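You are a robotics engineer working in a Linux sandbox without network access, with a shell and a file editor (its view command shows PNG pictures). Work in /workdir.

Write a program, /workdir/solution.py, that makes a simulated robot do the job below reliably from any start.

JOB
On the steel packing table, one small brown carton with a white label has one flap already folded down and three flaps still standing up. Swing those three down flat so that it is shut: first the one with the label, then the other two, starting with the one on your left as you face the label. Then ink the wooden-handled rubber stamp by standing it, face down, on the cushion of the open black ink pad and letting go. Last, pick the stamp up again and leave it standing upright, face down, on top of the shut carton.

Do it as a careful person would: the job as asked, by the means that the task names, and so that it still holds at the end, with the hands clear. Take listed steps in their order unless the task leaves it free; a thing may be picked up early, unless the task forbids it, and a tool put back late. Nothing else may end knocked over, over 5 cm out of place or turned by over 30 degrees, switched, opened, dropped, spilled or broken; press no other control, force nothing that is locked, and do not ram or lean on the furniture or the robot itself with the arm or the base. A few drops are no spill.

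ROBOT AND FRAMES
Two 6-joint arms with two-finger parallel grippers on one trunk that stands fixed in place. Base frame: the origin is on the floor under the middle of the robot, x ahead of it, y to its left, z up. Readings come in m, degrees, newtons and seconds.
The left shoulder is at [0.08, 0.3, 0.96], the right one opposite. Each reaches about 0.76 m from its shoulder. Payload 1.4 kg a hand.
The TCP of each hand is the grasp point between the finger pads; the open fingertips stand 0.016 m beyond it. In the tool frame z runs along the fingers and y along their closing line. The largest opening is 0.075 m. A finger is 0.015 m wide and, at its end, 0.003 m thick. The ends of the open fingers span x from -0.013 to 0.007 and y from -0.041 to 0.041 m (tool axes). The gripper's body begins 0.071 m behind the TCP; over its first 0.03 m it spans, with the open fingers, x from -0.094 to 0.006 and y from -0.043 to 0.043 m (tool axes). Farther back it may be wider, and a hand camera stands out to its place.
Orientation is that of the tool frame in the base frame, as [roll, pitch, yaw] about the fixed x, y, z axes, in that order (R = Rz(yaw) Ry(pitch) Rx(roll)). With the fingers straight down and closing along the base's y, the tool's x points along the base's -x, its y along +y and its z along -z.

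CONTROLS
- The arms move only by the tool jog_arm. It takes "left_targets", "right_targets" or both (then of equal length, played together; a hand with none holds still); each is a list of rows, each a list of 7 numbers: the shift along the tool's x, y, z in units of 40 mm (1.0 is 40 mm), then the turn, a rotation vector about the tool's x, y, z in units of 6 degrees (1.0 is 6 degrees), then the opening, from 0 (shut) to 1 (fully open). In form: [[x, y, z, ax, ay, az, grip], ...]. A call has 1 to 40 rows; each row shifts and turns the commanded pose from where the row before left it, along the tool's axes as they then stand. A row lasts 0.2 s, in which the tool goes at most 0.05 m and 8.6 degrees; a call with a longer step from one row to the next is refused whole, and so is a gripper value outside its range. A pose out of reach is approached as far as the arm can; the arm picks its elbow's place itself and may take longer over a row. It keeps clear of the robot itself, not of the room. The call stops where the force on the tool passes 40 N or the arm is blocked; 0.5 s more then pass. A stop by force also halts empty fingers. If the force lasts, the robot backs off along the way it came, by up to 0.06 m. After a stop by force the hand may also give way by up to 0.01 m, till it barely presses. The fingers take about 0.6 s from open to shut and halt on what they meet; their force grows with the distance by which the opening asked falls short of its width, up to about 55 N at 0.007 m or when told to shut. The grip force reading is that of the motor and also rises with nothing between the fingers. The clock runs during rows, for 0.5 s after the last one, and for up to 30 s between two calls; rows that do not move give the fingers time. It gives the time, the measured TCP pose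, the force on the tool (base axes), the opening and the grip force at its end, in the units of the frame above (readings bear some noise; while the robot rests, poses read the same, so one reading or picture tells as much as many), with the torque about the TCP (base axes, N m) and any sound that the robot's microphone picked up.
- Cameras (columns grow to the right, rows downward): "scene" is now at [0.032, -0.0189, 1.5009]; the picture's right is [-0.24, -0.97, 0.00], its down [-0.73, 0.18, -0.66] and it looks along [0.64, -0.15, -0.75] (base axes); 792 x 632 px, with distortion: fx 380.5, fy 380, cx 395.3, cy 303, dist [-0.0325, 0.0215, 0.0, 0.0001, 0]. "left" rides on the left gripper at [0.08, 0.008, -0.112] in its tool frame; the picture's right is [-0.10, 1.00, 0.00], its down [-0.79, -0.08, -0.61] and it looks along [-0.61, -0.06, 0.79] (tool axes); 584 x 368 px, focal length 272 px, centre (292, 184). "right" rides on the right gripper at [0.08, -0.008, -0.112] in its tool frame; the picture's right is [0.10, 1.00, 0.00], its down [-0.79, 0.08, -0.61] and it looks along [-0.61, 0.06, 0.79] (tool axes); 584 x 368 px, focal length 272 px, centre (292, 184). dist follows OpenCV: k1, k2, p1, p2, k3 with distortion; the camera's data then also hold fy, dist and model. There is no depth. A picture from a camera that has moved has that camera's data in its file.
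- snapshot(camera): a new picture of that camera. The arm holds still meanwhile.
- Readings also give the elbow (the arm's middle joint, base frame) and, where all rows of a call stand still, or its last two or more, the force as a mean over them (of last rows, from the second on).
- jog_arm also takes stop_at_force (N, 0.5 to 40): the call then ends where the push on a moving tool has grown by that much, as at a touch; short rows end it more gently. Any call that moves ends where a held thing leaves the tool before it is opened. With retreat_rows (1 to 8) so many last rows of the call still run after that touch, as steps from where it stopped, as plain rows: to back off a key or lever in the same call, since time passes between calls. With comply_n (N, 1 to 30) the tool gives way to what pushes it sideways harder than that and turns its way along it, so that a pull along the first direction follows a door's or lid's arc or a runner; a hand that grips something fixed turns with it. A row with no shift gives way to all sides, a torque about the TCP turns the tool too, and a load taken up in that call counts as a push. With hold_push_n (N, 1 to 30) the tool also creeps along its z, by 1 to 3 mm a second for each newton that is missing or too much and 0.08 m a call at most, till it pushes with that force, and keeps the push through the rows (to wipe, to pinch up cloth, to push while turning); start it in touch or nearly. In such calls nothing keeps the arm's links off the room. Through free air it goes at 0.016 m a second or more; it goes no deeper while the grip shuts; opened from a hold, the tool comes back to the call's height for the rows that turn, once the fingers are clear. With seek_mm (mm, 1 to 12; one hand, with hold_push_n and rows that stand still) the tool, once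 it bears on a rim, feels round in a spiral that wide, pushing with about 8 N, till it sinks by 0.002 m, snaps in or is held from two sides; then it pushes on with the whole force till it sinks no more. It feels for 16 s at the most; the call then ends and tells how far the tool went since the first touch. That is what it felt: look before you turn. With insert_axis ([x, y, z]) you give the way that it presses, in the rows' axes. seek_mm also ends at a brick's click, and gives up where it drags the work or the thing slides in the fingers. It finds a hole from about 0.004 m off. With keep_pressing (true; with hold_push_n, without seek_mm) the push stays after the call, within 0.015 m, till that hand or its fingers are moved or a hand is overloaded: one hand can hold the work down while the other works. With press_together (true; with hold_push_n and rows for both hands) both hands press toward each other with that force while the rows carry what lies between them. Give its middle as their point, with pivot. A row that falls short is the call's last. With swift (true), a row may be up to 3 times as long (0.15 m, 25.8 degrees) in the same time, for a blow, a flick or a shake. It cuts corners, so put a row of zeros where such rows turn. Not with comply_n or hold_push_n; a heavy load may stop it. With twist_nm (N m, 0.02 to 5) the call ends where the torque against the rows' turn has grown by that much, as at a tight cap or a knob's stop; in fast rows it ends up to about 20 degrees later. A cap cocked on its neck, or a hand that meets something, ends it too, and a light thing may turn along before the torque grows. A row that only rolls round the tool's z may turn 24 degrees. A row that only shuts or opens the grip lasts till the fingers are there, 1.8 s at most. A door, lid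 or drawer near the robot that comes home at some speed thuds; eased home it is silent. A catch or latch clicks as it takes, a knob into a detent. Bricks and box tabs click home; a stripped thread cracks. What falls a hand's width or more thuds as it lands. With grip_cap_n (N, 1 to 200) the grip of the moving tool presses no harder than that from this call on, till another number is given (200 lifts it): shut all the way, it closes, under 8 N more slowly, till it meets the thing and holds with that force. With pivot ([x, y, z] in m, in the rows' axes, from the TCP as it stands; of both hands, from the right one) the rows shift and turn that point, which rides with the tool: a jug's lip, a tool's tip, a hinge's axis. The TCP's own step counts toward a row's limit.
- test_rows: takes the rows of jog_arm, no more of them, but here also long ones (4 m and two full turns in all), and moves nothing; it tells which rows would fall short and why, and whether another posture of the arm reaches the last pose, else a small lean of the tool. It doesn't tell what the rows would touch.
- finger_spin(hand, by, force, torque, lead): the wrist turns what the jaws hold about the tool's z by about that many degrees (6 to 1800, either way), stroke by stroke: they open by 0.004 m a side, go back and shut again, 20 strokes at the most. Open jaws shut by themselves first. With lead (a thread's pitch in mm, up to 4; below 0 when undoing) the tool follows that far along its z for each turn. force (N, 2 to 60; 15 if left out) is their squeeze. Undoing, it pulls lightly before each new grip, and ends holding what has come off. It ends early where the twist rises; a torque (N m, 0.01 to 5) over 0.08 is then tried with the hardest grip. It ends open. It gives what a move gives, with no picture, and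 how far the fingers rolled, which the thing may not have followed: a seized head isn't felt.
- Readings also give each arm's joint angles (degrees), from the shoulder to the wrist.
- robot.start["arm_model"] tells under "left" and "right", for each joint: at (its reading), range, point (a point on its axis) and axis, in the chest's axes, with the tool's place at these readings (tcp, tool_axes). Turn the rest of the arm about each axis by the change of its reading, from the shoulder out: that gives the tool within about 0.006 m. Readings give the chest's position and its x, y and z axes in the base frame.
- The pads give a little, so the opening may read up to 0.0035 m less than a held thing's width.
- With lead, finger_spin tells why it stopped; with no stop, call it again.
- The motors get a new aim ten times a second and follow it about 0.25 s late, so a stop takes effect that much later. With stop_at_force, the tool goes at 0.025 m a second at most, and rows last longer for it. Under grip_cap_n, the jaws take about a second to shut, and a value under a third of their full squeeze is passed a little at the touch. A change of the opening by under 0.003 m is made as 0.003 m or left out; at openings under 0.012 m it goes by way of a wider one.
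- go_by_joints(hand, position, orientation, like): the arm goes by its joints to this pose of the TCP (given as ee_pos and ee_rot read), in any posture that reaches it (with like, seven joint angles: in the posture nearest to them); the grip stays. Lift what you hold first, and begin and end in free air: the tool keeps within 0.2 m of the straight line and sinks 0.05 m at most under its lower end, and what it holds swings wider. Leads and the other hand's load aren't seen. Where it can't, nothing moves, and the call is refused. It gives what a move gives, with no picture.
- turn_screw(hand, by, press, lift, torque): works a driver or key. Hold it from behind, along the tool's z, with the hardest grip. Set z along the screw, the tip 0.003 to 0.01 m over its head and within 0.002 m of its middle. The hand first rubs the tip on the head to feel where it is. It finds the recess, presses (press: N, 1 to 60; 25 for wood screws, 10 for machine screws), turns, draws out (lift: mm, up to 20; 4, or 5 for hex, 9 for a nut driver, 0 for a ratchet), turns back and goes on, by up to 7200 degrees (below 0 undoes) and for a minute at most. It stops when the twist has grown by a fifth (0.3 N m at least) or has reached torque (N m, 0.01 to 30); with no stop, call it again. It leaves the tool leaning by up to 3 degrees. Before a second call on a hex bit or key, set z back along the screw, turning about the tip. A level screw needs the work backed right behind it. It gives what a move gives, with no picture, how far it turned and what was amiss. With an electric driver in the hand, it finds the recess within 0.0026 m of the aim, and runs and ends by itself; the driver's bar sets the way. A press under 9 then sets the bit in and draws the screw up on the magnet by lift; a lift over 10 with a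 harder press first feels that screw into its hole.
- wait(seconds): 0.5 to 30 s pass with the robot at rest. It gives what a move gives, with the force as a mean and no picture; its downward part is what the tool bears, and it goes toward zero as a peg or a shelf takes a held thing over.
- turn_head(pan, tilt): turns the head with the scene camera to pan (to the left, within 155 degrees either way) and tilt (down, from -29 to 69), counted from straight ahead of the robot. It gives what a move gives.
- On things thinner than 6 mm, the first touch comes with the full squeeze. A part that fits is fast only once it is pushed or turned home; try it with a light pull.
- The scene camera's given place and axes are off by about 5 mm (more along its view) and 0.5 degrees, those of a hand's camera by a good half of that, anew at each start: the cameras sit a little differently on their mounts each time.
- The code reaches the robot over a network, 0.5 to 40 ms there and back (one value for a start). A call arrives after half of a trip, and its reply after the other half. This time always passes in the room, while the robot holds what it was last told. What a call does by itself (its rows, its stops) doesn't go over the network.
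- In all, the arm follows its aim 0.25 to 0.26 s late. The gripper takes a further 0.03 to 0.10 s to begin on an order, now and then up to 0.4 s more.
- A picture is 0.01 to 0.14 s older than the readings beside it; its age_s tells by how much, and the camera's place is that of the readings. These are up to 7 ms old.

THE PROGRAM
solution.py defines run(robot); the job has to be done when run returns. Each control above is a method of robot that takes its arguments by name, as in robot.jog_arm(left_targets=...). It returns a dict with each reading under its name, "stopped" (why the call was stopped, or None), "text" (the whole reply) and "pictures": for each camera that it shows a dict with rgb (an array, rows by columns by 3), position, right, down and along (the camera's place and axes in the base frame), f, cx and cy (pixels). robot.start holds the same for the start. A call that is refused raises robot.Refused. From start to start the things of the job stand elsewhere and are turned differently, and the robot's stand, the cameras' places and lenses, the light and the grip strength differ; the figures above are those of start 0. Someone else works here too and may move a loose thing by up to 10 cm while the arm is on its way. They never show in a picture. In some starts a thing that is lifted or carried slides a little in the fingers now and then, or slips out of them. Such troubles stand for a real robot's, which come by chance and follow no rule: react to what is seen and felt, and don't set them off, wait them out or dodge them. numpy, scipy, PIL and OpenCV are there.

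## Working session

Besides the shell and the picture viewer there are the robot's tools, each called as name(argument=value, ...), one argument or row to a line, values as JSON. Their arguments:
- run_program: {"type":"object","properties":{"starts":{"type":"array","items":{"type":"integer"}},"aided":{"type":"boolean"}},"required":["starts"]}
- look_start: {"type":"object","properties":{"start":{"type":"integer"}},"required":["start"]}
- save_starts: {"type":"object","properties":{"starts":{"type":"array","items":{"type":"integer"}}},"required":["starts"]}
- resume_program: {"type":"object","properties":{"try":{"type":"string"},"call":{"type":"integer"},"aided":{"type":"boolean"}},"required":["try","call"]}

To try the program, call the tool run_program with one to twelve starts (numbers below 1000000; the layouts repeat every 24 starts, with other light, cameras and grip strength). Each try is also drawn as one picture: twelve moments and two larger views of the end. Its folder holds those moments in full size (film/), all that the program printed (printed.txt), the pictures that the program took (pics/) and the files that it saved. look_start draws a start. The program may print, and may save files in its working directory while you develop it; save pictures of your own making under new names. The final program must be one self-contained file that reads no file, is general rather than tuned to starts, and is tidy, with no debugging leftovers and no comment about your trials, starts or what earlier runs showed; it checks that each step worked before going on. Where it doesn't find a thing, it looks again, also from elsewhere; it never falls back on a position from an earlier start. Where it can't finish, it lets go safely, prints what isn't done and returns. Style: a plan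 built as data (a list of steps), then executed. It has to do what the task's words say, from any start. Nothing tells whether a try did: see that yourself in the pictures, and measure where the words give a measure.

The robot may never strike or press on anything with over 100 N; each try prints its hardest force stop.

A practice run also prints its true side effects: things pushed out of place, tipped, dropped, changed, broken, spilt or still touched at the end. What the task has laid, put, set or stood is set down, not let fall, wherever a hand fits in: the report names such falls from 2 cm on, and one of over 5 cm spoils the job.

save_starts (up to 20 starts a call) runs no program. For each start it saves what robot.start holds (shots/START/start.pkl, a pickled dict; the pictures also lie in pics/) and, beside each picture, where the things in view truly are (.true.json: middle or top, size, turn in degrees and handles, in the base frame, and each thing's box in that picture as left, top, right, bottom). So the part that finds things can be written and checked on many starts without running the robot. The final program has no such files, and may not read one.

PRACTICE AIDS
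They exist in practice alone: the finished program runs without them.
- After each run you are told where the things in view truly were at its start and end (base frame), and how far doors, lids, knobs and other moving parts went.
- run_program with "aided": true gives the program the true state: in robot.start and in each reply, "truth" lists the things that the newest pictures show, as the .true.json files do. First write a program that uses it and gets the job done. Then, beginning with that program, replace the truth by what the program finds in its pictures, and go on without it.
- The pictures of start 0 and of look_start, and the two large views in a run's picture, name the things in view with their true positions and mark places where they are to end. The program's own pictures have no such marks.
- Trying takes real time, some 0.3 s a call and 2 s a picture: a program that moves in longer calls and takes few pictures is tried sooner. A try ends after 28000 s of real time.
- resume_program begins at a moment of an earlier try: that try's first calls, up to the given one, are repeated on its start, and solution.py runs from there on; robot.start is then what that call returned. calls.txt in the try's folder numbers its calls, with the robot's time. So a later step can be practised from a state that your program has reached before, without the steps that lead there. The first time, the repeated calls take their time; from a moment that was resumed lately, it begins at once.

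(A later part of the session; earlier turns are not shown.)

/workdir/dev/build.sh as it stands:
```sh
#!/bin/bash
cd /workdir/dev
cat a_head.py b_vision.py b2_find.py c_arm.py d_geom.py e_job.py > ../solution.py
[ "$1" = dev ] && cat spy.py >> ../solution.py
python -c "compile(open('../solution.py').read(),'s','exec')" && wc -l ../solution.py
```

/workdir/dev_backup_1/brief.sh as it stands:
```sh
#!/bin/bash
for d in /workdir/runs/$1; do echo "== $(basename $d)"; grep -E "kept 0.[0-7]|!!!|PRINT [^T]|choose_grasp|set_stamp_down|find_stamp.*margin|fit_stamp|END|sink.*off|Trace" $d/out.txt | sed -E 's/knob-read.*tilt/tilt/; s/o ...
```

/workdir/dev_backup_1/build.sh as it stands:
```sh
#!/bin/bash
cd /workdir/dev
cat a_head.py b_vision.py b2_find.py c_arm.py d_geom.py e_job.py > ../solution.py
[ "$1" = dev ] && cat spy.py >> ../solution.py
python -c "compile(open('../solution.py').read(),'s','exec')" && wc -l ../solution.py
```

View /workdir/pics/f0.png

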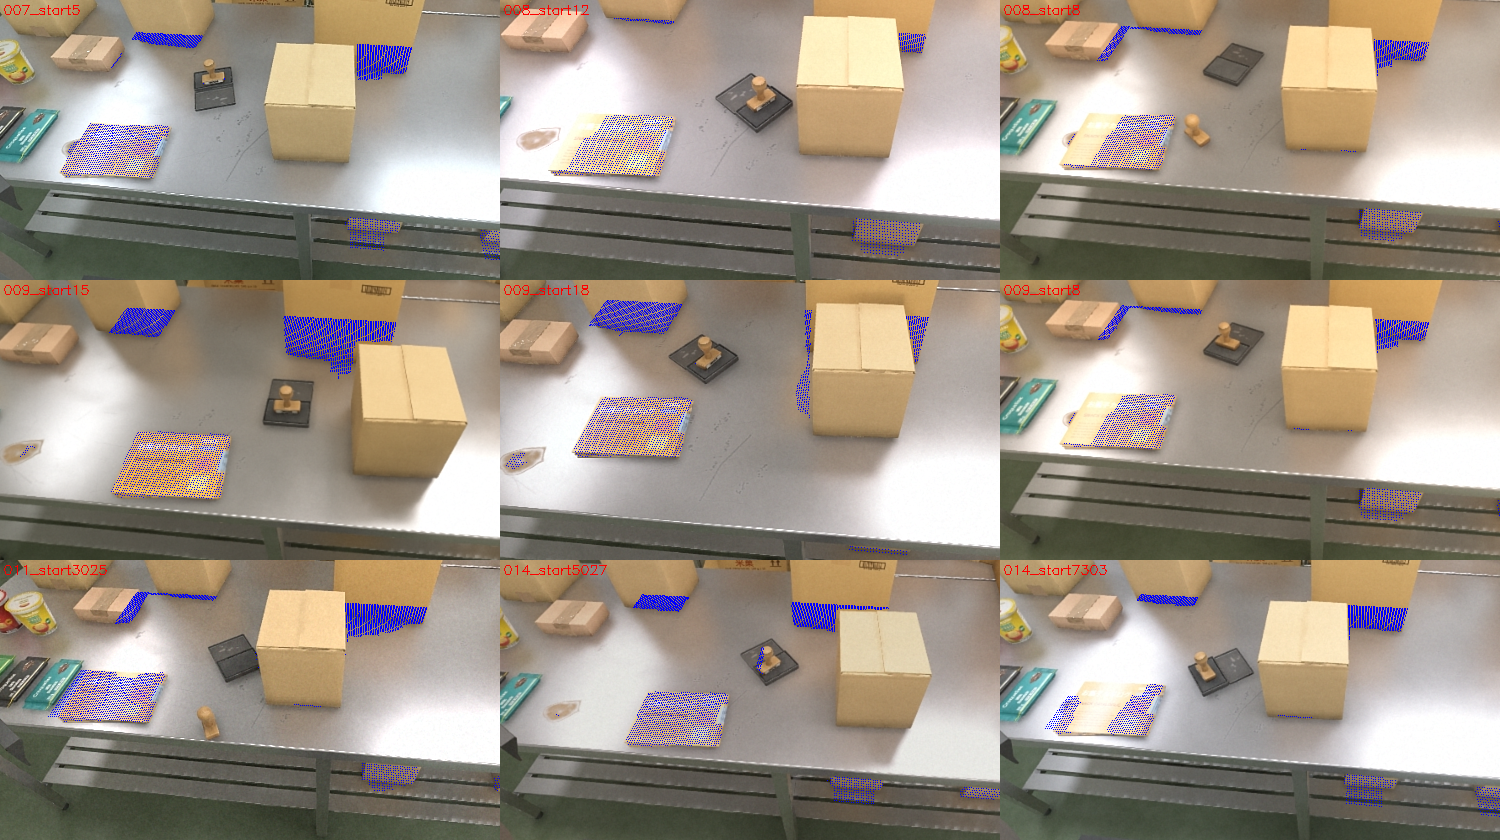

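```bash
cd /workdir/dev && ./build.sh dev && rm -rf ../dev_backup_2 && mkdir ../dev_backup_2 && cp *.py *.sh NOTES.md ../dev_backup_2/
```

```text
1615 ../solution.py
```

run_program(
  starts=[8016,8017,8018,8019,8020,8021,8022,8023],
)

```text
start 8016: the program ran to its end; ended at 303 s after 158 calls; force stops 0; side effects: none; picture: runs/018_start8016/film.png
truly, at the start (base frame, m): printed parcel carton front flap middle [0.418, -0.287, 1.048], turned to -1.7 degrees (shut 90.0, open -10.0); printed parcel carton left flap middle [0.512, -0.195, 1.049], turned to -0.0 degrees (shut 90.0, open -10.0); printed parcel carton right flap middle [0.52, -0.372, 1.049], turned to -1.0 degrees (shut 90.0, open -10.0); rubber stamp middle [0.41, -0.118, 0.839], turned -29.0 degrees; ink pad top [0.564, -0.038, 0.814], turned -90.0 degrees; printed parcel carton middle [0.516, -0.283, 0.901], turned -88.0 degrees; snack catalogue middle [0.404, 0.187, 0.811], turned -88.0 degrees; snack catalogue middle [0.404, 0.184, 0.807], turned -87.0 degrees; snack catalogue middle [0.404, 0.181, 0.802], turned -85.0 degrees; long parcel carton left flap middle [0.482, -0.664, 1.049], turned to 1.4 degrees (shut 90.0, open -10.0); long parcel carton front flap middle [0.379, -0.76, 1.047], turned to -10.0 degrees (shut 90.0, open -10.0); printed parcel carton back flap middle [0.563, -0.281, 0.999], turned to 90.0 degrees (shut 90.0, open -10.0); can of sweet red beans middle [0.558, -0.281, 0.861], turned -90.0 degrees; long parcel carton middle [0.489, -0.751, 0.901], turned -85.0 degrees
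truly, at the end (base frame, m): printed parcel carton front flap middle [0.469, -0.285, 0.996], turned to 92.7 degrees (shut 90.0, open -10.0); printed parcel carton left flap middle [0.515, -0.242, 1.002], turned to 90.2 degrees (shut 90.0, open -10.0); printed parcel carton right flap middle [0.518, -0.324, 1.004], turned to 88.1 degrees (shut 90.0, open -10.0); rubber stamp middle [0.516, -0.235, 1.042], turned -103.0 degrees; ink pad top [0.564, -0.038, 0.814], turned -90.0 degrees; printed parcel carton middle [0.516, -0.283, 0.901], turned -88.0 degrees; long parcel carton front flap middle [0.379, -0.76, 1.047], turned to -10.0 degrees (shut 90.0, open -10.0); long parcel carton left flap middle [0.482, -0.664, 1.049], turned to 1.4 degrees (shut 90.0, open -10.0); chocolate bar middle [0.43, 0.74, 0.807], turned 0.0 degrees; long parcel carton middle [0.489, -0.751, 0.901], turned -85.0 degrees; chocolate bar middle [0.43, 0.84, 0.807], turned 0.0 degrees; long parcel carton right flap middle [0.497, -0.839, 1.049], turned to 0.0 degrees (shut 90.0, open -10.0); long parcel carton back flap middle [0.598, -0.742, 1.048], turned to -7.0 degrees (shut 90.0, open -10.0); snack catalogue middle [0.404, 0.187, 0.811], turned -88.0 degrees; snack catalogue middle [0.404, 0.184, 0.807], turned -87.0 degrees
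truly, parts that move: printed parcel carton front flap turns from 90 (shut) to -10 (open) degrees: -1.7 at the start, -1.7 to 92.7 on the way, 92.7 at the end; printed parcel carton left flap turns from 90 (shut) to -10 (open) degrees: -0 at the start, -0 to 90.2 on the way, 90.2 at the end; printed parcel carton right flap turns from 90 (shut) to -10 (open) degrees: -1 at the start, -1 to 88.2 on the way, 88.1 at the end; long parcel carton left flap turns from 90 (shut) to -10 (open) degrees: 1.4 at the start, 1.4 to 1.4 on the way, 1.4 at the end; long parcel carton front flap turns from 90 (shut) to -10 (open) degrees: -10 at the start, -10 to -10 on the way, -10 at the end; printed parcel carton back flap turns from 90 (shut) to -10 (open) degrees: 90 at the start, 90 to 90.2 on the way, 90.2 at the end; long parcel carton back flap turns from 90 (shut) to -10 (open) degrees: -7 at the start, -7 to -7 on the way, -7 at the end; long parcel carton right flap turns from 90 (shut) to -10 (open) degrees: 0 at the start, 0 to 0 on the way, 0 at the end
The carton is shut and the inked stamp stands on it.

start 8017: the program ran to its end; ended at 405 s after 201 calls; force stops 0; side effects: none; picture: runs/018_start8017/film.png
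truly, at the start (base frame, m): printed parcel carton front flap middle [0.518, 0.087, 1.048], turned to -1.7 degrees (shut 90.0, open -10.0); printed parcel carton left flap middle [0.612, 0.179, 1.049], turned to -0.0 degrees (shut 90.0, open -10.0); printed parcel carton right flap middle [0.62, 0.002, 1.049], turned to -1.0 degrees (shut 90.0, open -10.0); rubber stamp middle [0.44, 0.295, 0.839], turned -151.0 degrees; ink pad top [0.635, 0.272, 0.814], turned -54.0 degrees; printed parcel carton middle [0.616, 0.091, 0.901], turned -88.0 degrees; ink pad middle [0.664, 0.293, 0.808], turned -54.0 degrees; snack catalogue middle [0.504, 0.555, 0.802], turned -85.0 degrees; snack catalogue middle [0.504, 0.558, 0.807], turned -87.0 degrees; snack catalogue middle [0.504, 0.561, 0.811], turned -88.0 degrees; printed parcel carton back flap middle [0.663, 0.093, 0.999], turned to 90.0 degrees (shut 90.0, open -10.0)
truly, at the end (base frame, m): printed parcel carton front flap middle [0.565, 0.068, 0.994], turned to 95.8 degrees (shut 90.0, open -10.0); printed parcel carton left flap middle [0.611, 0.111, 1.002], turned to 90.2 degrees (shut 90.0, open -10.0); printed parcel carton right flap middle [0.615, 0.029, 1.003], turned to 88.2 degrees (shut 90.0, open -10.0); rubber stamp middle [0.608, 0.121, 1.042], turned 111.0 degrees; ink pad top [0.634, 0.271, 0.814], turned -55.0 degrees; printed parcel carton middle [0.613, 0.07, 0.901], turned -87.0 degrees; long parcel carton front flap middle [0.479, -0.76, 1.047], turned to -10.0 degrees (shut 90.0, open -10.0); snack catalogue middle [0.504, 0.561, 0.811], turned -88.0 degrees; snack catalogue middle [0.504, 0.558, 0.807], turned -87.0 degrees; snack catalogue middle [0.504, 0.555, 0.802], turned -85.0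 degrees; long parcel carton left flap middle [0.582, -0.664, 1.049], turned to 1.4 degrees (shut 90.0, open -10.0); chocolate bar middle [0.53, 0.74, 0.807], turned 0.0 degrees
truly, parts that move: printed parcel carton front flap turns from 90 (shut) to -10 (open) degrees: -1.7 at the start, -1.7 to 95.8 on the way, 95.8 at the end; printed parcel carton left flap turns from 90 (shut) to -10 (open) degrees: -0 at the start, -0 to 90.2 on the way, 90.2 at the end; printed parcel carton right flap turns from 90 (shut) to -10 (open) degrees: -1 at the start, -1 to 88.2 on the way, 88.2 at the end; printed parcel carton back flap turns from 90 (shut) to -10 (open) degrees: 90 at the start, 90 to 90.4 on the way, 90.4 at the end; long parcel carton left flap turns from 90 (shut) to -10 (open) degrees: 1.4 at the start, 1.4 to 1.4 on the way, 1.4 at the end; rice cracker case front flap turns from 90 (shut) to -10 (open) degrees: 97.2 at the start, 97.2 to 97.2 on the way, 97.2 at the end; half packed parcel carton left flap turns from 90 (shut) to -10 (open) degrees: -6.2 at the start, -6.2 to -6.2 on the way, -6.2 at the end; half packed parcel carton front flap turns from 90 (shut) to -10 (open) degrees: -2.2 at the start, -2.2 to -2.2 on the way, -2.2 at the end
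stand the stamp on the ink pad's cushion: not yet done
stand the stamp on the carton: the carton seems to have moved
stand the stamp on the carton: not yet done
The carton is shut and the inked stamp stands on it.

start 8018: the program ran to its end; ended at 306 s after 156 calls; force stops 0; side effects: none; picture: runs/018_start8018/film.png
truly, at the start (base frame, m): printed parcel carton front flap middle [0.558, -0.039, 1.048], turned to -1.7 degrees (shut 90.0, open -10.0); printed parcel carton left flap middle [0.652, 0.053, 1.049], turned to -0.0 degrees (shut 90.0, open -10.0); printed parcel carton right flap middle [0.66, -0.124, 1.049], turned to -1.0 degrees (shut 90.0, open -10.0); rubber stamp middle [0.591, 0.118, 0.839], turned -137.0 degrees; ink pad top [0.753, 0.263, 0.814], turned -101.0 degrees; printed parcel carton middle [0.656, -0.035, 0.901], turned -88.0 degrees; snack catalogue middle [0.544, 0.429, 0.802], turned -85.0 degrees; snack catalogue middle [0.544, 0.432, 0.807], turned -87.0 degrees; snack catalogue middle [0.544, 0.435, 0.811], turned -88.0 degrees; long parcel carton left flap middle [0.532, -0.614, 1.049], turned to 1.4 degrees (shut 90.0, open -10.0); ink pad middle [0.789, 0.256, 0.808], turned -101.0 degrees; printed parcel carton back flap middle [0.703, -0.033, 0.999], turned to 90.0 degrees (shut 90.0, open -10.0); long parcel carton middle [0.539, -0.701, 0.901], turned -85.0 degrees; long parcel carton front flap middle [0.429, -0.71, 1.047], turned to -10.0 degrees (shut 90.0, open -10.0)
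truly, at the end (base frame, m): printed parcel carton front flap middle [0.609, -0.037, 0.995], turned to 94.0 degrees (shut 90.0, open -10.0); printed parcel carton left flap middle [0.654, 0.006, 1.002], turned to 90.2 degrees (shut 90.0, open -10.0); printed parcel carton right flap middle [0.658, -0.076, 1.003], turned to 88.2 degrees (shut 90.0, open -10.0); rubber stamp middle [0.597, 0.009, 1.042], turned -126.0 degrees; ink pad top [0.753, 0.263, 0.814], turned -101.0 degrees; printed parcel carton middle [0.656, -0.035, 0.901], turned -88.0 degrees; long parcel carton front flap middle [0.429, -0.71, 1.047], turned to -10.0 degrees (shut 90.0, open -10.0); long parcel carton left flap middle [0.532, -0.614, 1.049], turned to 1.4 degrees (shut 90.0, open -10.0); long parcel carton middle [0.539, -0.701, 0.901], turned -85.0 degrees; snack catalogue middle [0.544, 0.435, 0.811], turned -88.0 degrees; chocolate bar middle [0.48, 0.79, 0.807], turned 0.0 degrees; snack catalogue middle [0.544, 0.432, 0.807], turned -87.0 degrees; snack catalogue middle [0.544, 0.429, 0.802], turned -85.0 degrees; long parcel carton right flap middle [0.547, -0.789, 1.049], turned to 0.0 degrees (shut 90.0, open -10.0)
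truly, parts that move: printed parcel carton front flap turns from 90 (shut) to -10 (open) degrees: -1.7 at the start, -1.7 to 94 on the way, 94 at the end; printed parcel carton left flap turns from 90 (shut) to -10 (open) degrees: -0 at the start, -0 to 90.2 on the way, 90.2 at the end; printed parcel carton right flap turns from 90 (shut) to -10 (open) degrees: -1 at the start, -1 to 88.2 on the way, 88.2 at the end; long parcel carton left flap turns from 90 (shut) to -10 (open) degrees: 1.4 at the start, 1.4 to 1.4 on the way, 1.4 at the end; printed parcel carton back flap turns from 90 (shut) to -10 (open) degrees: 90 at the start, 90 to 90.3 on the way, 90.3 at the end; long parcel carton front flap turns from 90 (shut) to -10 (open) degrees: -10 at the start, -10 to -10 on the way, -10 at the end; long parcel carton right flap turns from 90 (shut) to -10 (open) degrees: 0 at the start, 0 to 0 on the way, 0 at the end; rice cracker case front flap turns from 90 (shut) to -10 (open) degrees: 97.2 at the start, 97.2 to 97.2 on the way, 97.2 at the end
The carton is shut and the inked stamp stands on it.

start 8019: the program ran to its end; ended at 298 s after 154 calls; force stops 0; side effects: none; picture: runs/018_start8019/film.png
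truly, at the start (base frame, m): printed parcel carton front flap middle [0.468, 0.151, 1.048], turned to -1.7 degrees (shut 90.0, open -10.0); printed parcel carton left flap middle [0.562, 0.243, 1.049], turned to -0.0 degrees (shut 90.0, open -10.0); printed parcel carton right flap middle [0.57, 0.066, 1.049], turned to -1.0 degrees (shut 90.0, open -10.0); rubber stamp middle [0.484, 0.351, 0.839], turned 175.0 degrees; ink pad top [0.677, 0.361, 0.814], turned -23.0 degrees; printed parcel carton middle [0.566, 0.155, 0.901], turned -88.0 degrees; printed parcel carton back flap middle [0.613, 0.157, 0.999], turned to 90.0 degrees (shut 90.0, open -10.0); snack catalogue middle [0.454, 0.62, 0.802], turned -85.0 degrees; snack catalogue middle [0.454, 0.623, 0.807], turned -87.0 degrees; snack catalogue middle [0.454, 0.626, 0.811], turned -88.0 degrees; ink pad middle [0.691, 0.394, 0.808], turned -23.0 degrees; long parcel carton middle [0.539, -0.701, 0.901], turned -85.0 degrees
truly, at the end (base frame, m): printed parcel carton front flap middle [0.519, 0.153, 0.998], turned to 91.1 degrees (shut 90.0, open -10.0); printed parcel carton left flap middle [0.565, 0.196, 1.002], turned to 90.2 degrees (shut 90.0, open -10.0); printed parcel carton right flap middle [0.568, 0.114, 1.003], turned to 88.2 degrees (shut 90.0, open -10.0); rubber stamp middle [0.565, 0.203, 1.042], turned 142.0 degrees; ink pad top [0.677, 0.361, 0.814], turned -23.0 degrees; printed parcel carton middle [0.567, 0.155, 0.901], turned -88.0 degrees; long parcel carton front flap middle [0.429, -0.71, 1.047], turned to -10.0 degrees (shut 90.0, open -10.0); snack catalogue middle [0.454, 0.626, 0.811], turned -88.0 degrees; snack catalogue middle [0.454, 0.623, 0.807], turned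 -87.0 degrees; snack catalogue middle [0.454, 0.62, 0.802], turned -85.0 degrees; long parcel carton left flap middle [0.532, -0.614, 1.049], turned to 1.4 degrees (shut 90.0, open -10.0); long parcel carton middle [0.539, -0.701, 0.901], turned -85.0 degrees; chocolate bar middle [0.48, 0.79, 0.807], turned 0.0 degrees
truly, parts that move: printed parcel carton front flap turns from 90 (shut) to -10 (open) degrees: -1.7 at the start, -1.7 to 91.1 on the way, 91.1 at the end; printed parcel carton left flap turns from 90 (shut) to -10 (open) degrees: -0 at the start, -0 to 90.2 on the way, 90.2 at the end; printed parcel carton right flap turns from 90 (shut) to -10 (open) degrees: -1 at the start, -1 to 88.2 on the way, 88.2 at the end; printed parcel carton back flap turns from 90 (shut) to -10 (open) degrees: 90 at the start, 90 to 90.2 on the way, 90.2 at the end; long parcel carton left flap turns from 90 (shut) to -10 (open) degrees: 1.4 at the start, 1.4 to 1.4 on the way, 1.4 at the end; rice cracker case front flap turns from 90 (shut) to -10 (open) degrees: 97.2 at the start, 97.2 to 97.2 on the way, 97.2 at the end; half packed parcel carton left flap turns from 90 (shut) to -10 (open) degrees: -6.2 at the start, -6.2 to -6.2 on the way, -6.2 at the end; half packed parcel carton front flap turns from 90 (shut) to -10 (open) degrees: -2.2 at the start, -2.2 to -2.2 on the way, -2.2 at the end
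The carton is shut and the inked stamp stands on it.

start 8020: the program ran to its end; ended at 302 s after 155 calls; force stops 0; side effects: none; picture: runs/018_start8020/film.png
truly, at the start (base frame, m): printed parcel carton front flap middle [0.468, -0.186, 1.048], turned to -1.7 degrees (shut 90.0, open -10.0); printed parcel carton left flap middle [0.562, -0.094, 1.049], turned to -0.0 degrees (shut 90.0, open -10.0); printed parcel carton right flap middle [0.57, -0.271, 1.049], turned to -1.0 degrees (shut 90.0, open -10.0); rubber stamp middle [0.466, -0.023, 0.839], turned 31.0 degrees; ink pad top [0.614, 0.064, 0.814], turned -90.0 degrees; printed parcel carton middle [0.566, -0.182, 0.901], turned -88.0 degrees; snack catalogue middle [0.454, 0.289, 0.811], turned -88.0 degrees; snack catalogue middle [0.454, 0.286, 0.807], turned -87.0 degrees; snack catalogue middle [0.454, 0.283, 0.802], turned -85.0 degrees; ink pad middle [0.65, 0.064, 0.808], turned -90.0 degrees; printed parcel carton back flap middle [0.613, -0.18, 0.999], turned to 90.0 degrees (shut 90.0, open -10.0); long parcel carton left flap middle [0.532, -0.564, 1.049], turned to 1.4 degrees (shut 90.0, open -10.0); long parcel carton front flap middle [0.429, -0.66, 1.047], turned to -10.0 degrees (shut 90.0, open -10.0); long parcel carton middle [0.539, -0.651, 0.901], turned -85.0 degrees
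truly, at the end (base frame, m): printed parcel carton front flap middle [0.519, -0.184, 0.996], turned to 93.0 degrees (shut 90.0, open -10.0); printed parcel carton left flap middle [0.565, -0.141, 1.002], turned to 90.2 degrees (shut 90.0, open -10.0); printed parcel carton right flap middle [0.568, -0.223, 1.004], turned to 88.1 degrees (shut 90.0, open -10.0); rubber stamp middle [0.559, -0.132, 1.042], turned 76.0 degrees; ink pad top [0.614, 0.064, 0.814], turned -90.0 degrees; printed parcel carton middle [0.566, -0.182, 0.901], turned -88.0 degrees; long parcel carton front flap middle [0.429, -0.66, 1.047], turned to -10.0 degrees (shut 90.0, open -10.0); long parcel carton left flap middle [0.532, -0.564, 1.049], turned to 1.4 degrees (shut 90.0, open -10.0); long parcel carton middle [0.539, -0.651, 0.901], turned -85.0 degrees; snack catalogue middle [0.454, 0.289, 0.811], turned -88.0 degrees; snack catalogue middle [0.454, 0.286, 0.807], turned -87.0 degrees; snack catalogue middle [0.454, 0.283, 0.802], turned -85.0 degrees; long parcel carton right flap middle [0.547, -0.739, 1.049], turned to 0.0 degrees (shut 90.0, open -10.0)
truly, parts that move: printed parcel carton front flap turns from 90 (shut) to -10 (open) degrees: -1.7 at the start, -1.7 to 93 on the way, 93 at the end; printed parcel carton left flap turns from 90 (shut) to -10 (open) degrees: -0 at the start, -0 to 90.2 on the way, 90.2 at the end; printed parcel carton right flap turns from 90 (shut) to -10 (open) degrees: -1 at the start, -1 to 88.3 on the way, 88.1 at the end; printed parcel carton back flap turns from 90 (shut) to -10 (open) degrees: 90 at the start, 90 to 90.2 on the way, 90.2 at the end; long parcel carton left flap turns from 90 (shut) to -10 (open) degrees: 1.4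 at the start, 1.4 to 1.4 on the way, 1.4 at the end; long parcel carton front flap turns from 90 (shut) to -10 (open) degrees: -10 at the start, -10 to -10 on the way, -10 at the end; long parcel carton right flap turns from 90 (shut) to -10 (open) degrees: 0 at the start, 0 to 0 on the way, 0 at the end; rice cracker case front flap turns from 90 (shut) to -10 (open) degrees: 97.2 at the start, 97.2 to 97.2 on the way, 97.2 at the end
The carton is shut and the inked stamp stands on it.

start 8021: the program ran to its end; ended at 296 s after 139 calls; force stops 0; side effects: none; picture: runs/018_start8021/film.png
truly, at the start (base frame, m): printed parcel carton front flap middle [0.468, 0.062, 1.048], turned to -1.7 degrees (shut 90.0, open -10.0); printed parcel carton left flap middle [0.562, 0.154, 1.049], turned to -0.0 degrees (shut 90.0, open -10.0); printed parcel carton right flap middle [0.57, -0.023, 1.049], turned to -1.0 degrees (shut 90.0, open -10.0); rubber stamp middle [0.517, 0.368, 0.839], turned -112.0 degrees; ink pad top [0.716, 0.373, 0.814], turned 109.0 degrees; printed parcel carton middle [0.566, 0.066, 0.901], turned -88.0 degrees; snack catalogue middle [0.454, 0.531, 0.802], turned -85.0 degrees; snack catalogue middle [0.454, 0.534, 0.807], turned -87.0 degrees; snack catalogue middle [0.454, 0.537, 0.811], turned -88.0 degrees; ink pad middle [0.682, 0.361, 0.808], turned 109.0 degrees; printed parcel carton back flap middle [0.613, 0.068, 0.999], turned to 90.0 degrees (shut 90.0, open -10.0); long parcel carton middle [0.539, -0.701, 0.901], turned -85.0 degrees
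truly, at the end (base frame, m): printed parcel carton front flap middle [0.519, 0.064, 0.998], turned to 90.3 degrees (shut 90.0, open -10.0); printed parcel carton left flap middle [0.565, 0.107, 1.002], turned to 90.1 degrees (shut 90.0, open -10.0); printed parcel carton right flap middle [0.568, 0.025, 1.004], turned to 88.1 degrees (shut 90.0, open -10.0); rubber stamp middle [0.56, 0.113, 1.042], turned -103.0 degrees; ink pad top [0.716, 0.373, 0.814], turned 109.0 degrees; printed parcel carton middle [0.566, 0.066, 0.901], turned -88.0 degrees; long parcel carton front flap middle [0.429, -0.71, 1.047], turned to -10.0 degrees (shut 90.0, open -10.0); snack catalogue middle [0.454, 0.537, 0.811], turned -88.0 degrees; snack catalogue middle [0.454, 0.534, 0.807], turned -87.0 degrees; snack catalogue middle [0.454, 0.531, 0.802], turned -85.0 degrees; long parcel carton left flap middle [0.532, -0.614, 1.049], turned to 1.4 degrees (shut 90.0, open -10.0); long parcel carton middle [0.539, -0.701, 0.901], turned -85.0 degrees; chocolate bar middle [0.48, 0.79, 0.807], turned 0.0 degrees
truly, parts that move: printed parcel carton front flap turns from 90 (shut) to -10 (open) degrees: -1.7 at the start, -1.7 to 90.3 on the way, 90.3 at the end; printed parcel carton left flap turns from 90 (shut) to -10 (open) degrees: -0 at the start, -0 to 90.2 on the way, 90.1 at the end; printed parcel carton right flap turns from 90 (shut) to -10 (open) degrees: -1 at the start, -1 to 88.2 on the way, 88.1 at the end; printed parcel carton back flap turns from 90 (shut) to -10 (open) degrees: 90 at the start, 90 to 90.2 on the way, 90.2 at the end; long parcel carton left flap turns from 90 (shut) to -10 (open) degrees: 1.4 at the start, 1.4 to 1.4 on the way, 1.4 at the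 end; long parcel carton front flap turns from 90 (shut) to -10 (open) degrees: -10 at the start, -10 to -10 on the way, -10 at the end; long parcel carton right flap turns from 90 (shut) to -10 (open) degrees: 0 at the start, 0 to 0 on the way, 0 at the end; rice cracker case front flap turns from 90 (shut) to -10 (open) degrees: 97.2 at the start, 97.2 to 97.2 on the way, 97.2 at the end
The carton is shut and the inked stamp stands on it.

start 8022: the program ran to its end; ended at 287 s after 146 calls; force stops 0; side effects: none; picture: runs/018_start8022/film.png
truly, at the start (base frame, m): printed parcel carton front flap middle [0.485, 0.011, 1.048], turned to -1.7 degrees (shut 90.0, open -10.0); printed parcel carton left flap middle [0.579, 0.103, 1.049], turned to -0.0 degrees (shut 90.0, open -10.0); printed parcel carton right flap middle [0.587, -0.074, 1.049], turned to -1.0 degrees (shut 90.0, open -10.0); rubber stamp middle [0.531, 0.316, 0.839], turned -23.0 degrees; ink pad top [0.673, 0.268, 0.814], turned -72.0 degrees; printed parcel carton middle [0.583, 0.015, 0.901], turned -88.0 degrees; snack catalogue middle [0.471, 0.479, 0.802], turned -85.0 degrees; snack catalogue middle [0.471, 0.482, 0.807], turned -87.0 degrees; snack catalogue middle [0.471, 0.485, 0.811], turned -88.0 degrees; ink pad middle [0.708, 0.279, 0.808], turned -72.0 degrees; long parcel carton middle [0.489, -0.651, 0.901], turned -85.0 degrees; printed parcel carton back flap middle [0.63, 0.017, 0.999], turned to 90.0 degrees (shut 90.0, open -10.0)
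truly, at the end (base frame, m): printed parcel carton front flap middle [0.536, 0.013, 0.997], turned to 91.6 degrees (shut 90.0, open -10.0); printed parcel carton left flap middle [0.582, 0.056, 1.002], turned to 90.2 degrees (shut 90.0, open -10.0); printed parcel carton right flap middle [0.585, -0.026, 1.003], turned to 88.2 degrees (shut 90.0, open -10.0); rubber stamp middle [0.579, 0.063, 1.042], turned -96.0 degrees; ink pad top [0.674, 0.268, 0.814], turned -72.0 degrees; printed parcel carton middle [0.583, 0.015, 0.901], turned -88.0 degrees; long parcel carton front flap middle [0.379, -0.66, 1.047], turned to -10.0 degrees (shut 90.0, open -10.0); long parcel carton left flap middle [0.482, -0.564, 1.049], turned to 1.4 degrees (shut 90.0, open -10.0); long parcel carton middle [0.489, -0.651, 0.901], turned -85.0 degrees; snack catalogue middle [0.471, 0.485, 0.811], turned -88.0 degrees; snack catalogue middle [0.471, 0.482, 0.807], turned -87.0 degrees; snack catalogue middle [0.471, 0.479, 0.802], turned -85.0 degrees; long parcel carton back flap middle [0.598, -0.642, 1.048], turned to -7.0 degrees (shut 90.0, open -10.0); chocolate bar middle [0.43, 0.84, 0.807], turned 0.0 degrees
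truly, parts that move: printed parcel carton front flap turns from 90 (shut) to -10 (open) degrees: -1.7 at the start, -1.7 to 91.6 on the way, 91.6 at the end; printed parcel carton left flap turns from 90 (shut) to -10 (open) degrees: -0 at the start, -0 to 90.2 on the way, 90.2 at the end; printed parcel carton right flap turns from 90 (shut) to -10 (open) degrees: -1 at the start, -1 to 88.2 on the way, 88.2 at the end; printed parcel carton back flap turns from 90 (shut) to -10 (open) degrees: 90 at the start, 90 to 90.2 on the way, 90.2 at the end; long parcel carton left flap turns from 90 (shut) to -10 (open) degrees: 1.4 at the start, 1.4 to 1.4 on the way, 1.4 at the end; long parcel carton back flap turns from 90 (shut) to -10 (open) degrees: -7 at the start, -7 to -7 on the way, -7 at the end; rice cracker case front flap turns from 90 (shut) to -10 (open) degrees: 97.2 at the start, 97.2 to 97.2 on the way, 97.2 at the end; rice cracker case right flap turns from 90 (shut) to -10 (open) degrees: 26.9 at the start, 26.9 to 26.9 on the way, 26.9 at the end
stand the stamp on the ink pad's cushion: the left arm did not get there: out of reach
stand the stamp on the carton: the left arm did not get there: out of reach
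The carton is shut and the inked stamp stands on it.

start 8023: the program ran to its end; ended at 291 s after 155 calls; force stops 0; side effects: none; picture: runs/018_start8023/film.png
truly, at the start (base frame, m): printed parcel carton front flap middle [0.468, 0.072, 1.048], turned to -1.7 degrees (shut 90.0, open -10.0); printed parcel carton left flap middle [0.562, 0.164, 1.049], turned to -0.0 degrees (shut 90.0, open -10.0); printed parcel carton right flap middle [0.57, -0.013, 1.049], turned to -1.0 degrees (shut 90.0, open -10.0); rubber stamp middle [0.444, 0.384, 0.839], turned -94.0 degrees; ink pad top [0.575, 0.34, 0.814], turned -142.0 degrees; printed parcel carton middle [0.566, 0.076, 0.901], turned -88.0 degrees; ink pad middle [0.597, 0.312, 0.808], turned -142.0 degrees; snack catalogue middle [0.454, 0.541, 0.802], turned -85.0 degrees; snack catalogue middle [0.454, 0.544, 0.807], turned -87.0 degrees; snack catalogue middle [0.454, 0.547, 0.811], turned -88.0 degrees; printed parcel carton back flap middle [0.613, 0.078, 0.999], turned to 90.0 degrees (shut 90.0, open -10.0); long parcel carton middle [0.539, -0.701, 0.901], turned -85.0 degrees
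truly, at the end (base frame, m): printed parcel carton front flap middle [0.519, 0.074, 0.995], turned to 94.6 degrees (shut 90.0, open -10.0); printed parcel carton left flap middle [0.565, 0.117, 1.002], turned to 90.2 degrees (shut 90.0, open -10.0); printed parcel carton right flap middle [0.568, 0.035, 1.003], turned to 88.2 degrees (shut 90.0, open -10.0); rubber stamp middle [0.562, 0.126, 1.042], turned -165.0 degrees; ink pad top [0.575, 0.34, 0.814], turned -142.0 degrees; printed parcel carton middle [0.566, 0.076, 0.901], turned -88.0 degrees; long parcel carton front flap middle [0.429, -0.71, 1.047], turned to -10.0 degrees (shut 90.0, open -10.0); snack catalogue middle [0.454, 0.547, 0.811], turned -88.0 degrees; snack catalogue middle [0.454, 0.544, 0.807], turned -87.0 degrees; snack catalogue middle [0.454, 0.541, 0.802], turned -85.0 degrees; long parcel carton left flap middle [0.532, -0.614, 1.049], turned to 1.4 degrees (shut 90.0, open -10.0); long parcel carton middle [0.539, -0.701, 0.901], turned -85.0 degrees; chocolate bar middle [0.48, 0.79, 0.807], turned 0.0 degrees
truly, parts that move: printed parcel carton front flap turns from 90 (shut) to -10 (open) degrees: -1.7 at the start, -1.7 to 94.6 on the way, 94.6 at the end; printed parcel carton left flap turns from 90 (shut) to -10 (open) degrees: -0 at the start, -0 to 90.2 on the way, 90.2 at the end; printed parcel carton right flap turns from 90 (shut) to -10 (open) degrees: -1 at the start, -1 to 88.2 on the way, 88.2 at the end; printed parcel carton back flap turns from 90 (shut) to -10 (open) degrees: 90 at the start, 90 to 90.2 on the way, 90.2 at the end; long parcel carton left flap turns from 90 (shut) to -10 (open) degrees: 1.4 at the start, 1.4 to 1.4 on the way, 1.4 at the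 end; rice cracker case front flap turns from 90 (shut) to -10 (open) degrees: 97.2 at the start, 97.2 to 97.2 on the way, 97.2 at the end; half packed parcel carton left flap turns from 90 (shut) to -10 (open) degrees: -6.2 at the start, -6.2 to -6.2 on the way, -6.2 at the end; half packed parcel carton front flap turns from 90 (shut) to -10 (open) degrees: -2.2 at the start, -2.2 to -2.2 on the way, -2.2 at the end
stand the stamp on the carton: the left arm did not get there: out of reach
The carton is shut and the inked stamp stands on it.
```

```bash
cd /workdir/dev; for s in 8022 8023; do grep -B2 "short call" ../runs/018_start$s/out.txt | cut -c1-220; done; echo; grep -v "best_of\|slit\|side_flap" ../runs/018_start8017/out.txt | cut -c1-150 | sed 's/ \+/ /g'
```

```text
  [94] fit_about m 0.65 shift [0 0 0] turn [-0. -1. -1.] (4s)
  [104] sink off [ 3 -1] True z 0.874 open 0.0292 lag [11  0  9]  (4s)
  !!! short call 105 ["left hand out of reach, approached as far as the arm can: row 1 (row 1: the arm can't take that pose from this posture; short by 0.0 m and 3.0 degrees)"]
--
  [129] fit_about m 0.59 shift [0 0 0] turn [-0. -2. -0.]
  [142] sink off [-2  1] True z 1.061 open 0.0297 lag [-7 -3  9]  (7s)
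  !!! short call 143 ["left hand out of reach, approached as far as the arm can: row 1 (row 1: the arm can't take that pose from this posture; short by 0.0 m and 4.0 degrees)"]
  [140] fit_about m 0.63 shift [ 1 -2  0] turn [ 2.  1. -0.] (5s)
  [151] sink off [-2  0] True z 1.061 open 0.0294 lag [ 3 -4  9]  (5s)
  !!! short call 152 ["left hand out of reach, approached as far as the arm can: row 1 (row 1: the arm can't take that pose from this posture; short by 0.0 m and 3.0 degrees)"]

 [6] find_carton [0.617 0.089 0.8 0.045 0. 0. ] flaps [None, None, None] (17s)
 [7] find_carton [0.618 0.089 0.8 0.023 0. 0. ] flaps [None, None, None] (17s)
 [7] choose_push label left 15 [-13. 45.]
 [12] fit_about m 0.43 shift [-12 -3 14] turn [-3. -8. -6.]
 !!! short call 24 ["left hand out of reach, approached as far as the arm can: row 5 (row 5: the arm can't take that pose from this posture; short by
 [27] find_carton [0.616 0.089 0.8 0.03 0. 0. ] flaps [None, None, None] (9s)
 [28] find_carton [0.615 0.088 0.8 0.029 0. 0. ] flaps [None, None, None] (11s)
 [28] choose_push left left 50 [-20. 45.]
 [40] sink True z 1.024 [None, None, None] (5s)
 [44] find_carton [0.616 0.089 0.8 0.037 0. 0. ] flaps [None, None, None] (17s)
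 [45] find_carton [0.616 0.088 0.8 0.036 0. 0. ] flaps [None, None, None] (18s)
 [45] choose_push right right -50 [35. 55.]
 [60] sink True z 1.014 [None, None, None] (5s)
 [64] find_carton [0.616 0.089 0.8 0.042 0. 0. ] flaps [None, None, None] (24s)
 [65] find_carton [0.616 0.089 0.8 0.043 0. 0. ] flaps [None, None, None] (22s)
 [65] find_pad [0.635 0.272 0.8 5.328 0. 0. ] (25s)
 [65] find_stamp stands [29. 0. 0.] mid [0.437 0.295 0.839] n=12 0.74 L0.52 L0.51 0.42 L0.37 L0.35 (92s)
 [65] choose_grasp left skew 50 tilt 40
 [72] fit_about m 0.73 shift [22 -4 -8] turn [-3. -5. 1.] (7s)
 [75] fit_about m 0.71 shift [-5 5 0] turn [-2. -5. 1.] (7s)
 [79] fit_about m 0.71 shift [-3 1 1] turn [-1. -6. 0.] (6s)
 [79] line_up offset [-4 3 -8] miss [-2 2 -4] (24s)
 [81] set_grip 0.0 open 0.0288 lag [-8 4 -5]
 [83] take_stamp open 0.0288 lag [ -9 5 -13] (39s)
 [83] choose_release [0.633 0.273 0.864] skew -30 tilt 40 lean 40 twist -20 knob [-10 0 -7]
 [89] fit_about m 0.61 shift [-2 1 1] turn [-7. 2. -2.] (4s)
 [100] sink off [ 0 -1] True z 0.871 open 0.0288 lag [5 2 9] (5s)
 [101] set_grip 1.0 open 0.0746 lag [-1 4 5]
 [102] set_stamp_down stands [-52. 0. 0.] mid [0.63 0.271 0.853] (8s)
 [104] find_carton [0.617 0.089 0.8 0.044 0. 0. ] flaps [None, None, None] (14s)
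 [104] find_pad [0.636 0.272 0.8 5.335 0. 0. ] (3s)
 [104] find_stamp stands [-56. 0. 0.] mid [0.619 0.262 0.853] n=5 0.72 0.71 L0.50 L0.41 0.26 margin -4 
PRINT stand the stamp on the ink pad's cushion: not yet done
 [105] find_carton [0.616 0.089 0.8 0.043 0. 0. ] flaps [None, None, None] (22s)
 [105] find_pad [0.636 0.271 0.8 5.333 0. 0. ] (9s)
 [105] find_stamp stands [-56. 0. 0.] mid [0.619 0.262 0.853] n=5 0.72 0.71 L0.50 L0.41 0.27 margin -5 (12s)
 [105] choose_grasp left skew -5 tilt 60
 [107] kept 0.85 stamp
 [111] fit_about m 0.72 shift [-3 0 22] turn [ 0. -6. 3.] (6s)
 [113] fit_about m 0.72 shift [ 1 0 -4] turn [ 0. -6. 2.] (7s)
 [117] fit_about m 0.72 shift [-3 0 -4] turn [ 0. -7. 1.] (8s)
 [121] fit_about m 0.73 shift [0 1 2] turn [ 0. -7. 1.] (8s)
 [121] line_up offset [ 1 2 -24] miss [-2 0 -1] (35s)
 [123] set_grip 0.0 open 0.0293 lag [ -9 5 -11]
 [125] take_stamp open 0.0293 lag [ -9 4 -27] (45s)
 [125] choose_release [0.636 0.271 0.866] skew -5 tilt 60 lean 60 twist -47 knob [-8 0 -5]
 [130] fit_about m 0.64 shift [ 0 -1 0] turn [ 0. -8. 0.] (7s)
 [143] sink off [ 0 -1] True z 0.868 open 0.0293 lag [ 7 4 10] (6s)
 [144] set_grip 1.0 open 0.0750 lag [-5 5 -5]
 [145] set_stamp_down stands [-55. 0. 0.] mid [0.631 0.271 0.853] (8s)
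 [147] find_carton [0.619 0.089 0.8 0.036 0. 0. ] flaps [None, None, None] (17s)
 [147] find_pad [ 0.634 0.271 0.8 -0.96 0. 0. ] (7s)
 [147] find_stamp stands [126. 0. 0.] mid [0.632 0.27 0.853] n=5 0.73 0.73 L0.50 L0.50 0.25 margin 13 (4s)
 [148] find_carton [0.616 0.089 0.8 0.044 0. 0. ] flaps [None, None, None] (17s)
 [148] find_pad [ 0.634 0.271 0.8 -0.963 0. 0. ] (8s)
 [148] find_stamp stands [125. 0. 0.] mid [0.632 0.27 0.853] n=4 0.73 0.73 L0.50 L0.45 margin 13 (12s)
 [148] choose_grasp left skew 0 tilt 60 (4s)
 [154] fit_about m 0.72 shift [3 0 7] turn [-0. -6. 0.] (5s)
 [157] fit_about m 0.71 shift [-1 0 -4] turn [-0. -5. 1.] (5s)
 [159] fit_about m 0.72 shift [-3 0 -3] turn [ 0. -7. 1.]
 [163] fit_about m 0.73 shift [0 1 1] turn [-0. -7. 1.]
 [165] fit_about m 0.72 shift [0 1 0] turn [ 0. -7. 1.]
 [165] line_up offset [ 1 -1 -25] miss [-1 1 -1] (23s)
 [167] set_grip 0.0 open 0.0295 lag [ -8 4 -15]
 [169] take_stamp open 0.0295 lag [ -8 2 -26] (33s)
 [169] choose_release [0.615 0.134 1.057] skew -0 tilt 60 lean 60 twist 129 knob [-7 0 -5]
 [173] kept 0.39 carton
PRINT stand the stamp on the carton: the carton seems to have moved
PRINT stand the stamp on the carton: not yet done
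 [176] find_carton [0.611 0.068 0.8 0.049 0. 0. ] flaps [None, None, None] (7s)
 [176] find_pad [0.659 0.264 0.8 0.583 0. 0. ]
 [176] choose_release [0.609 0.113 1.057] skew 0 tilt 60 lean 60 twist 129 knob [-7 0 -5]
 [185] fit_about m 0.58 shift [1 0 0] turn [-2. -5. -0.]
 [196] sink off [-3 1] True z 1.058 open 0.0295 lag [2 0 8] (5s)
 [197] set_grip 1.0 open 0.0750 lag [-2 1 -6]
 [198] set_stamp_down stands [110. 0. 0.] mid [0.606 0.114 1.042] (7s)
 [201] find_carton [0.611 0.068 0.8 0.053 0. 0. ] flaps [None, None, None] (7s)
 [201] find_pad [0.634 0.271 0.8 5.317 0. 0. ]
 [201] find_stamp stands [110. 0. 0.] mid [0.608 0.119 1.042] n=5 0.71 0.71 L0.36 L0.33 0.29 (4s)
PRINT The carton is shut and the inked stamp stands on it.
END [None, None, None] {} calls 201 real 688 s
```

```bash
cd /workdir; ls; ls dev; wc -l dev/*.py; cat dev/build.sh; cat dev/brief.sh; ls runs | tail -20
```

```text
dev
dev_backup_1
dev_backup_2
pics
runs
shots
show.py
solution.py
start0
a_head.py
b2_find.py
b_vision.py
body.pkl
brief.sh
build.sh
c_arm.py
common.py
d_geom.py
e_job.py
ed.py
exp1.py
exp2.py
exp3.py
exp4.py
kin.py
m1.py
m10.py
m11.py
m12.py
m13.py
m14.py
m15.py
m16.py
m17.py
m18.py
m19.py
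m2.py
m20.py
m21.py
m22.py
m3.py
m4.py
m5.py
m6.py
m7.py
m8.py
m9.py
mkset.py
mont.py
spy.py
t_body.py
t_body2.py
t_c.py
t_cl.py
t_h2.py
t_h3.py
t_hand.py
t_hc.py
t_held.py
t_hp.py
t_kept.py
t_kin.py
t_l.py
t_l2.py
t_pad.py
t_plan.py
t_push.py
t_r.py
t_s2.py
t_s3.py
t_sb.py
t_scene.py
t_shape.py
t_spots.py
t_start.py
    55 dev/a_head.py
   202 dev/b2_find.py
   322 dev/b_vision.py
   300 dev/c_arm.py
    92 dev/common.py
   211 dev/d_geom.py
   396 dev/e_job.py
     7 dev/ed.py
    60 dev/exp1.py
   108 dev/exp2.py
   120 dev/exp3.py
    66 dev/exp4.py
    77 dev/kin.py
     6 dev/m1.py
    11 dev/m10.py
     8 dev/m11.py
    18 dev/m12.py
    20 dev/m13.py
     8 dev/m14.py
    11 dev/m15.py
    14 dev/m16.py
     7 dev/m17.py
    14 dev/m18.py
    16 dev/m19.py
    14 dev/m2.py
     8 dev/m20.py
     8 dev/m21.py
    14 dev/m22.py
    12 dev/m3.py
    10 dev/m4.py
    15 dev/m5.py
    16 dev/m6.py
    23 dev/m7.py
    29 dev/m8.py
     6 dev/m9.py
    14 dev/mkset.py
    10 dev/mont.py
   129 dev/spy.py
    20 dev/t_body.py
    21 dev/t_body2.py
    24 dev/t_c.py
    10 dev/t_cl.py
    21 dev/t_h2.py
    38 dev/t_h3.py
    11 dev/t_hand.py
    17 dev/t_hc.py
    20 dev/t_held.py
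    24 dev/t_hp.py
    14 dev/t_kept.py
    12 dev/t_kin.py
    10 dev/t_l.py
    11 dev/t_l2.py
    21 dev/t_pad.py
    28 dev/t_plan.py
    16 dev/t_push.py
     6 dev/t_r.py
    33 dev/t_s2.py
    29 dev/t_s3.py
    17 dev/t_sb.py
    20 dev/t_scene.py
    25 dev/t_shape.py
    12 dev/t_spots.py
     9 dev/t_start.py
  2926 total
#!/bin/bash
cd /workdir/dev
cat a_head.py b_vision.py b2_find.py c_arm.py d_geom.py e_job.py > ../solution.py
[ "$1" = dev ] && cat spy.py >> ../solution.py
python -c "compile(open('../solution.py').read(),'s','exec')" && wc -l ../solution.py
#!/bin/bash
for d in /workdir/runs/$1; do echo "== $(basename $d)"; grep -E "${2:-kept 0.[0-7]|!!!|PRINT [^T]|choose_(grasp|low|lay|rel)|find_stamp|END|sink.*off|Trace|line_up|Error}" $d/out.txt | sed -E 's/knob-read.*tilt/tilt/; s/ \([0-9]+s\)//; s/true margin -[0-9]{3}//; s/^ +//; s/ +/ /g; s/lag \[[^]]*\]//; s/choose_//; s/find_stamp/F/' | cut -c1-170 ; done
015_start12
015_start16
015_start2
015_start21
015_start8
016_start0
016_start19
016_start2
016_start9
017_start0
017_start2
017_start9
018_start8016
018_start8017
018_start8018
018_start8019
018_start8020
018_start8021
018_start8022
018_start8023
```

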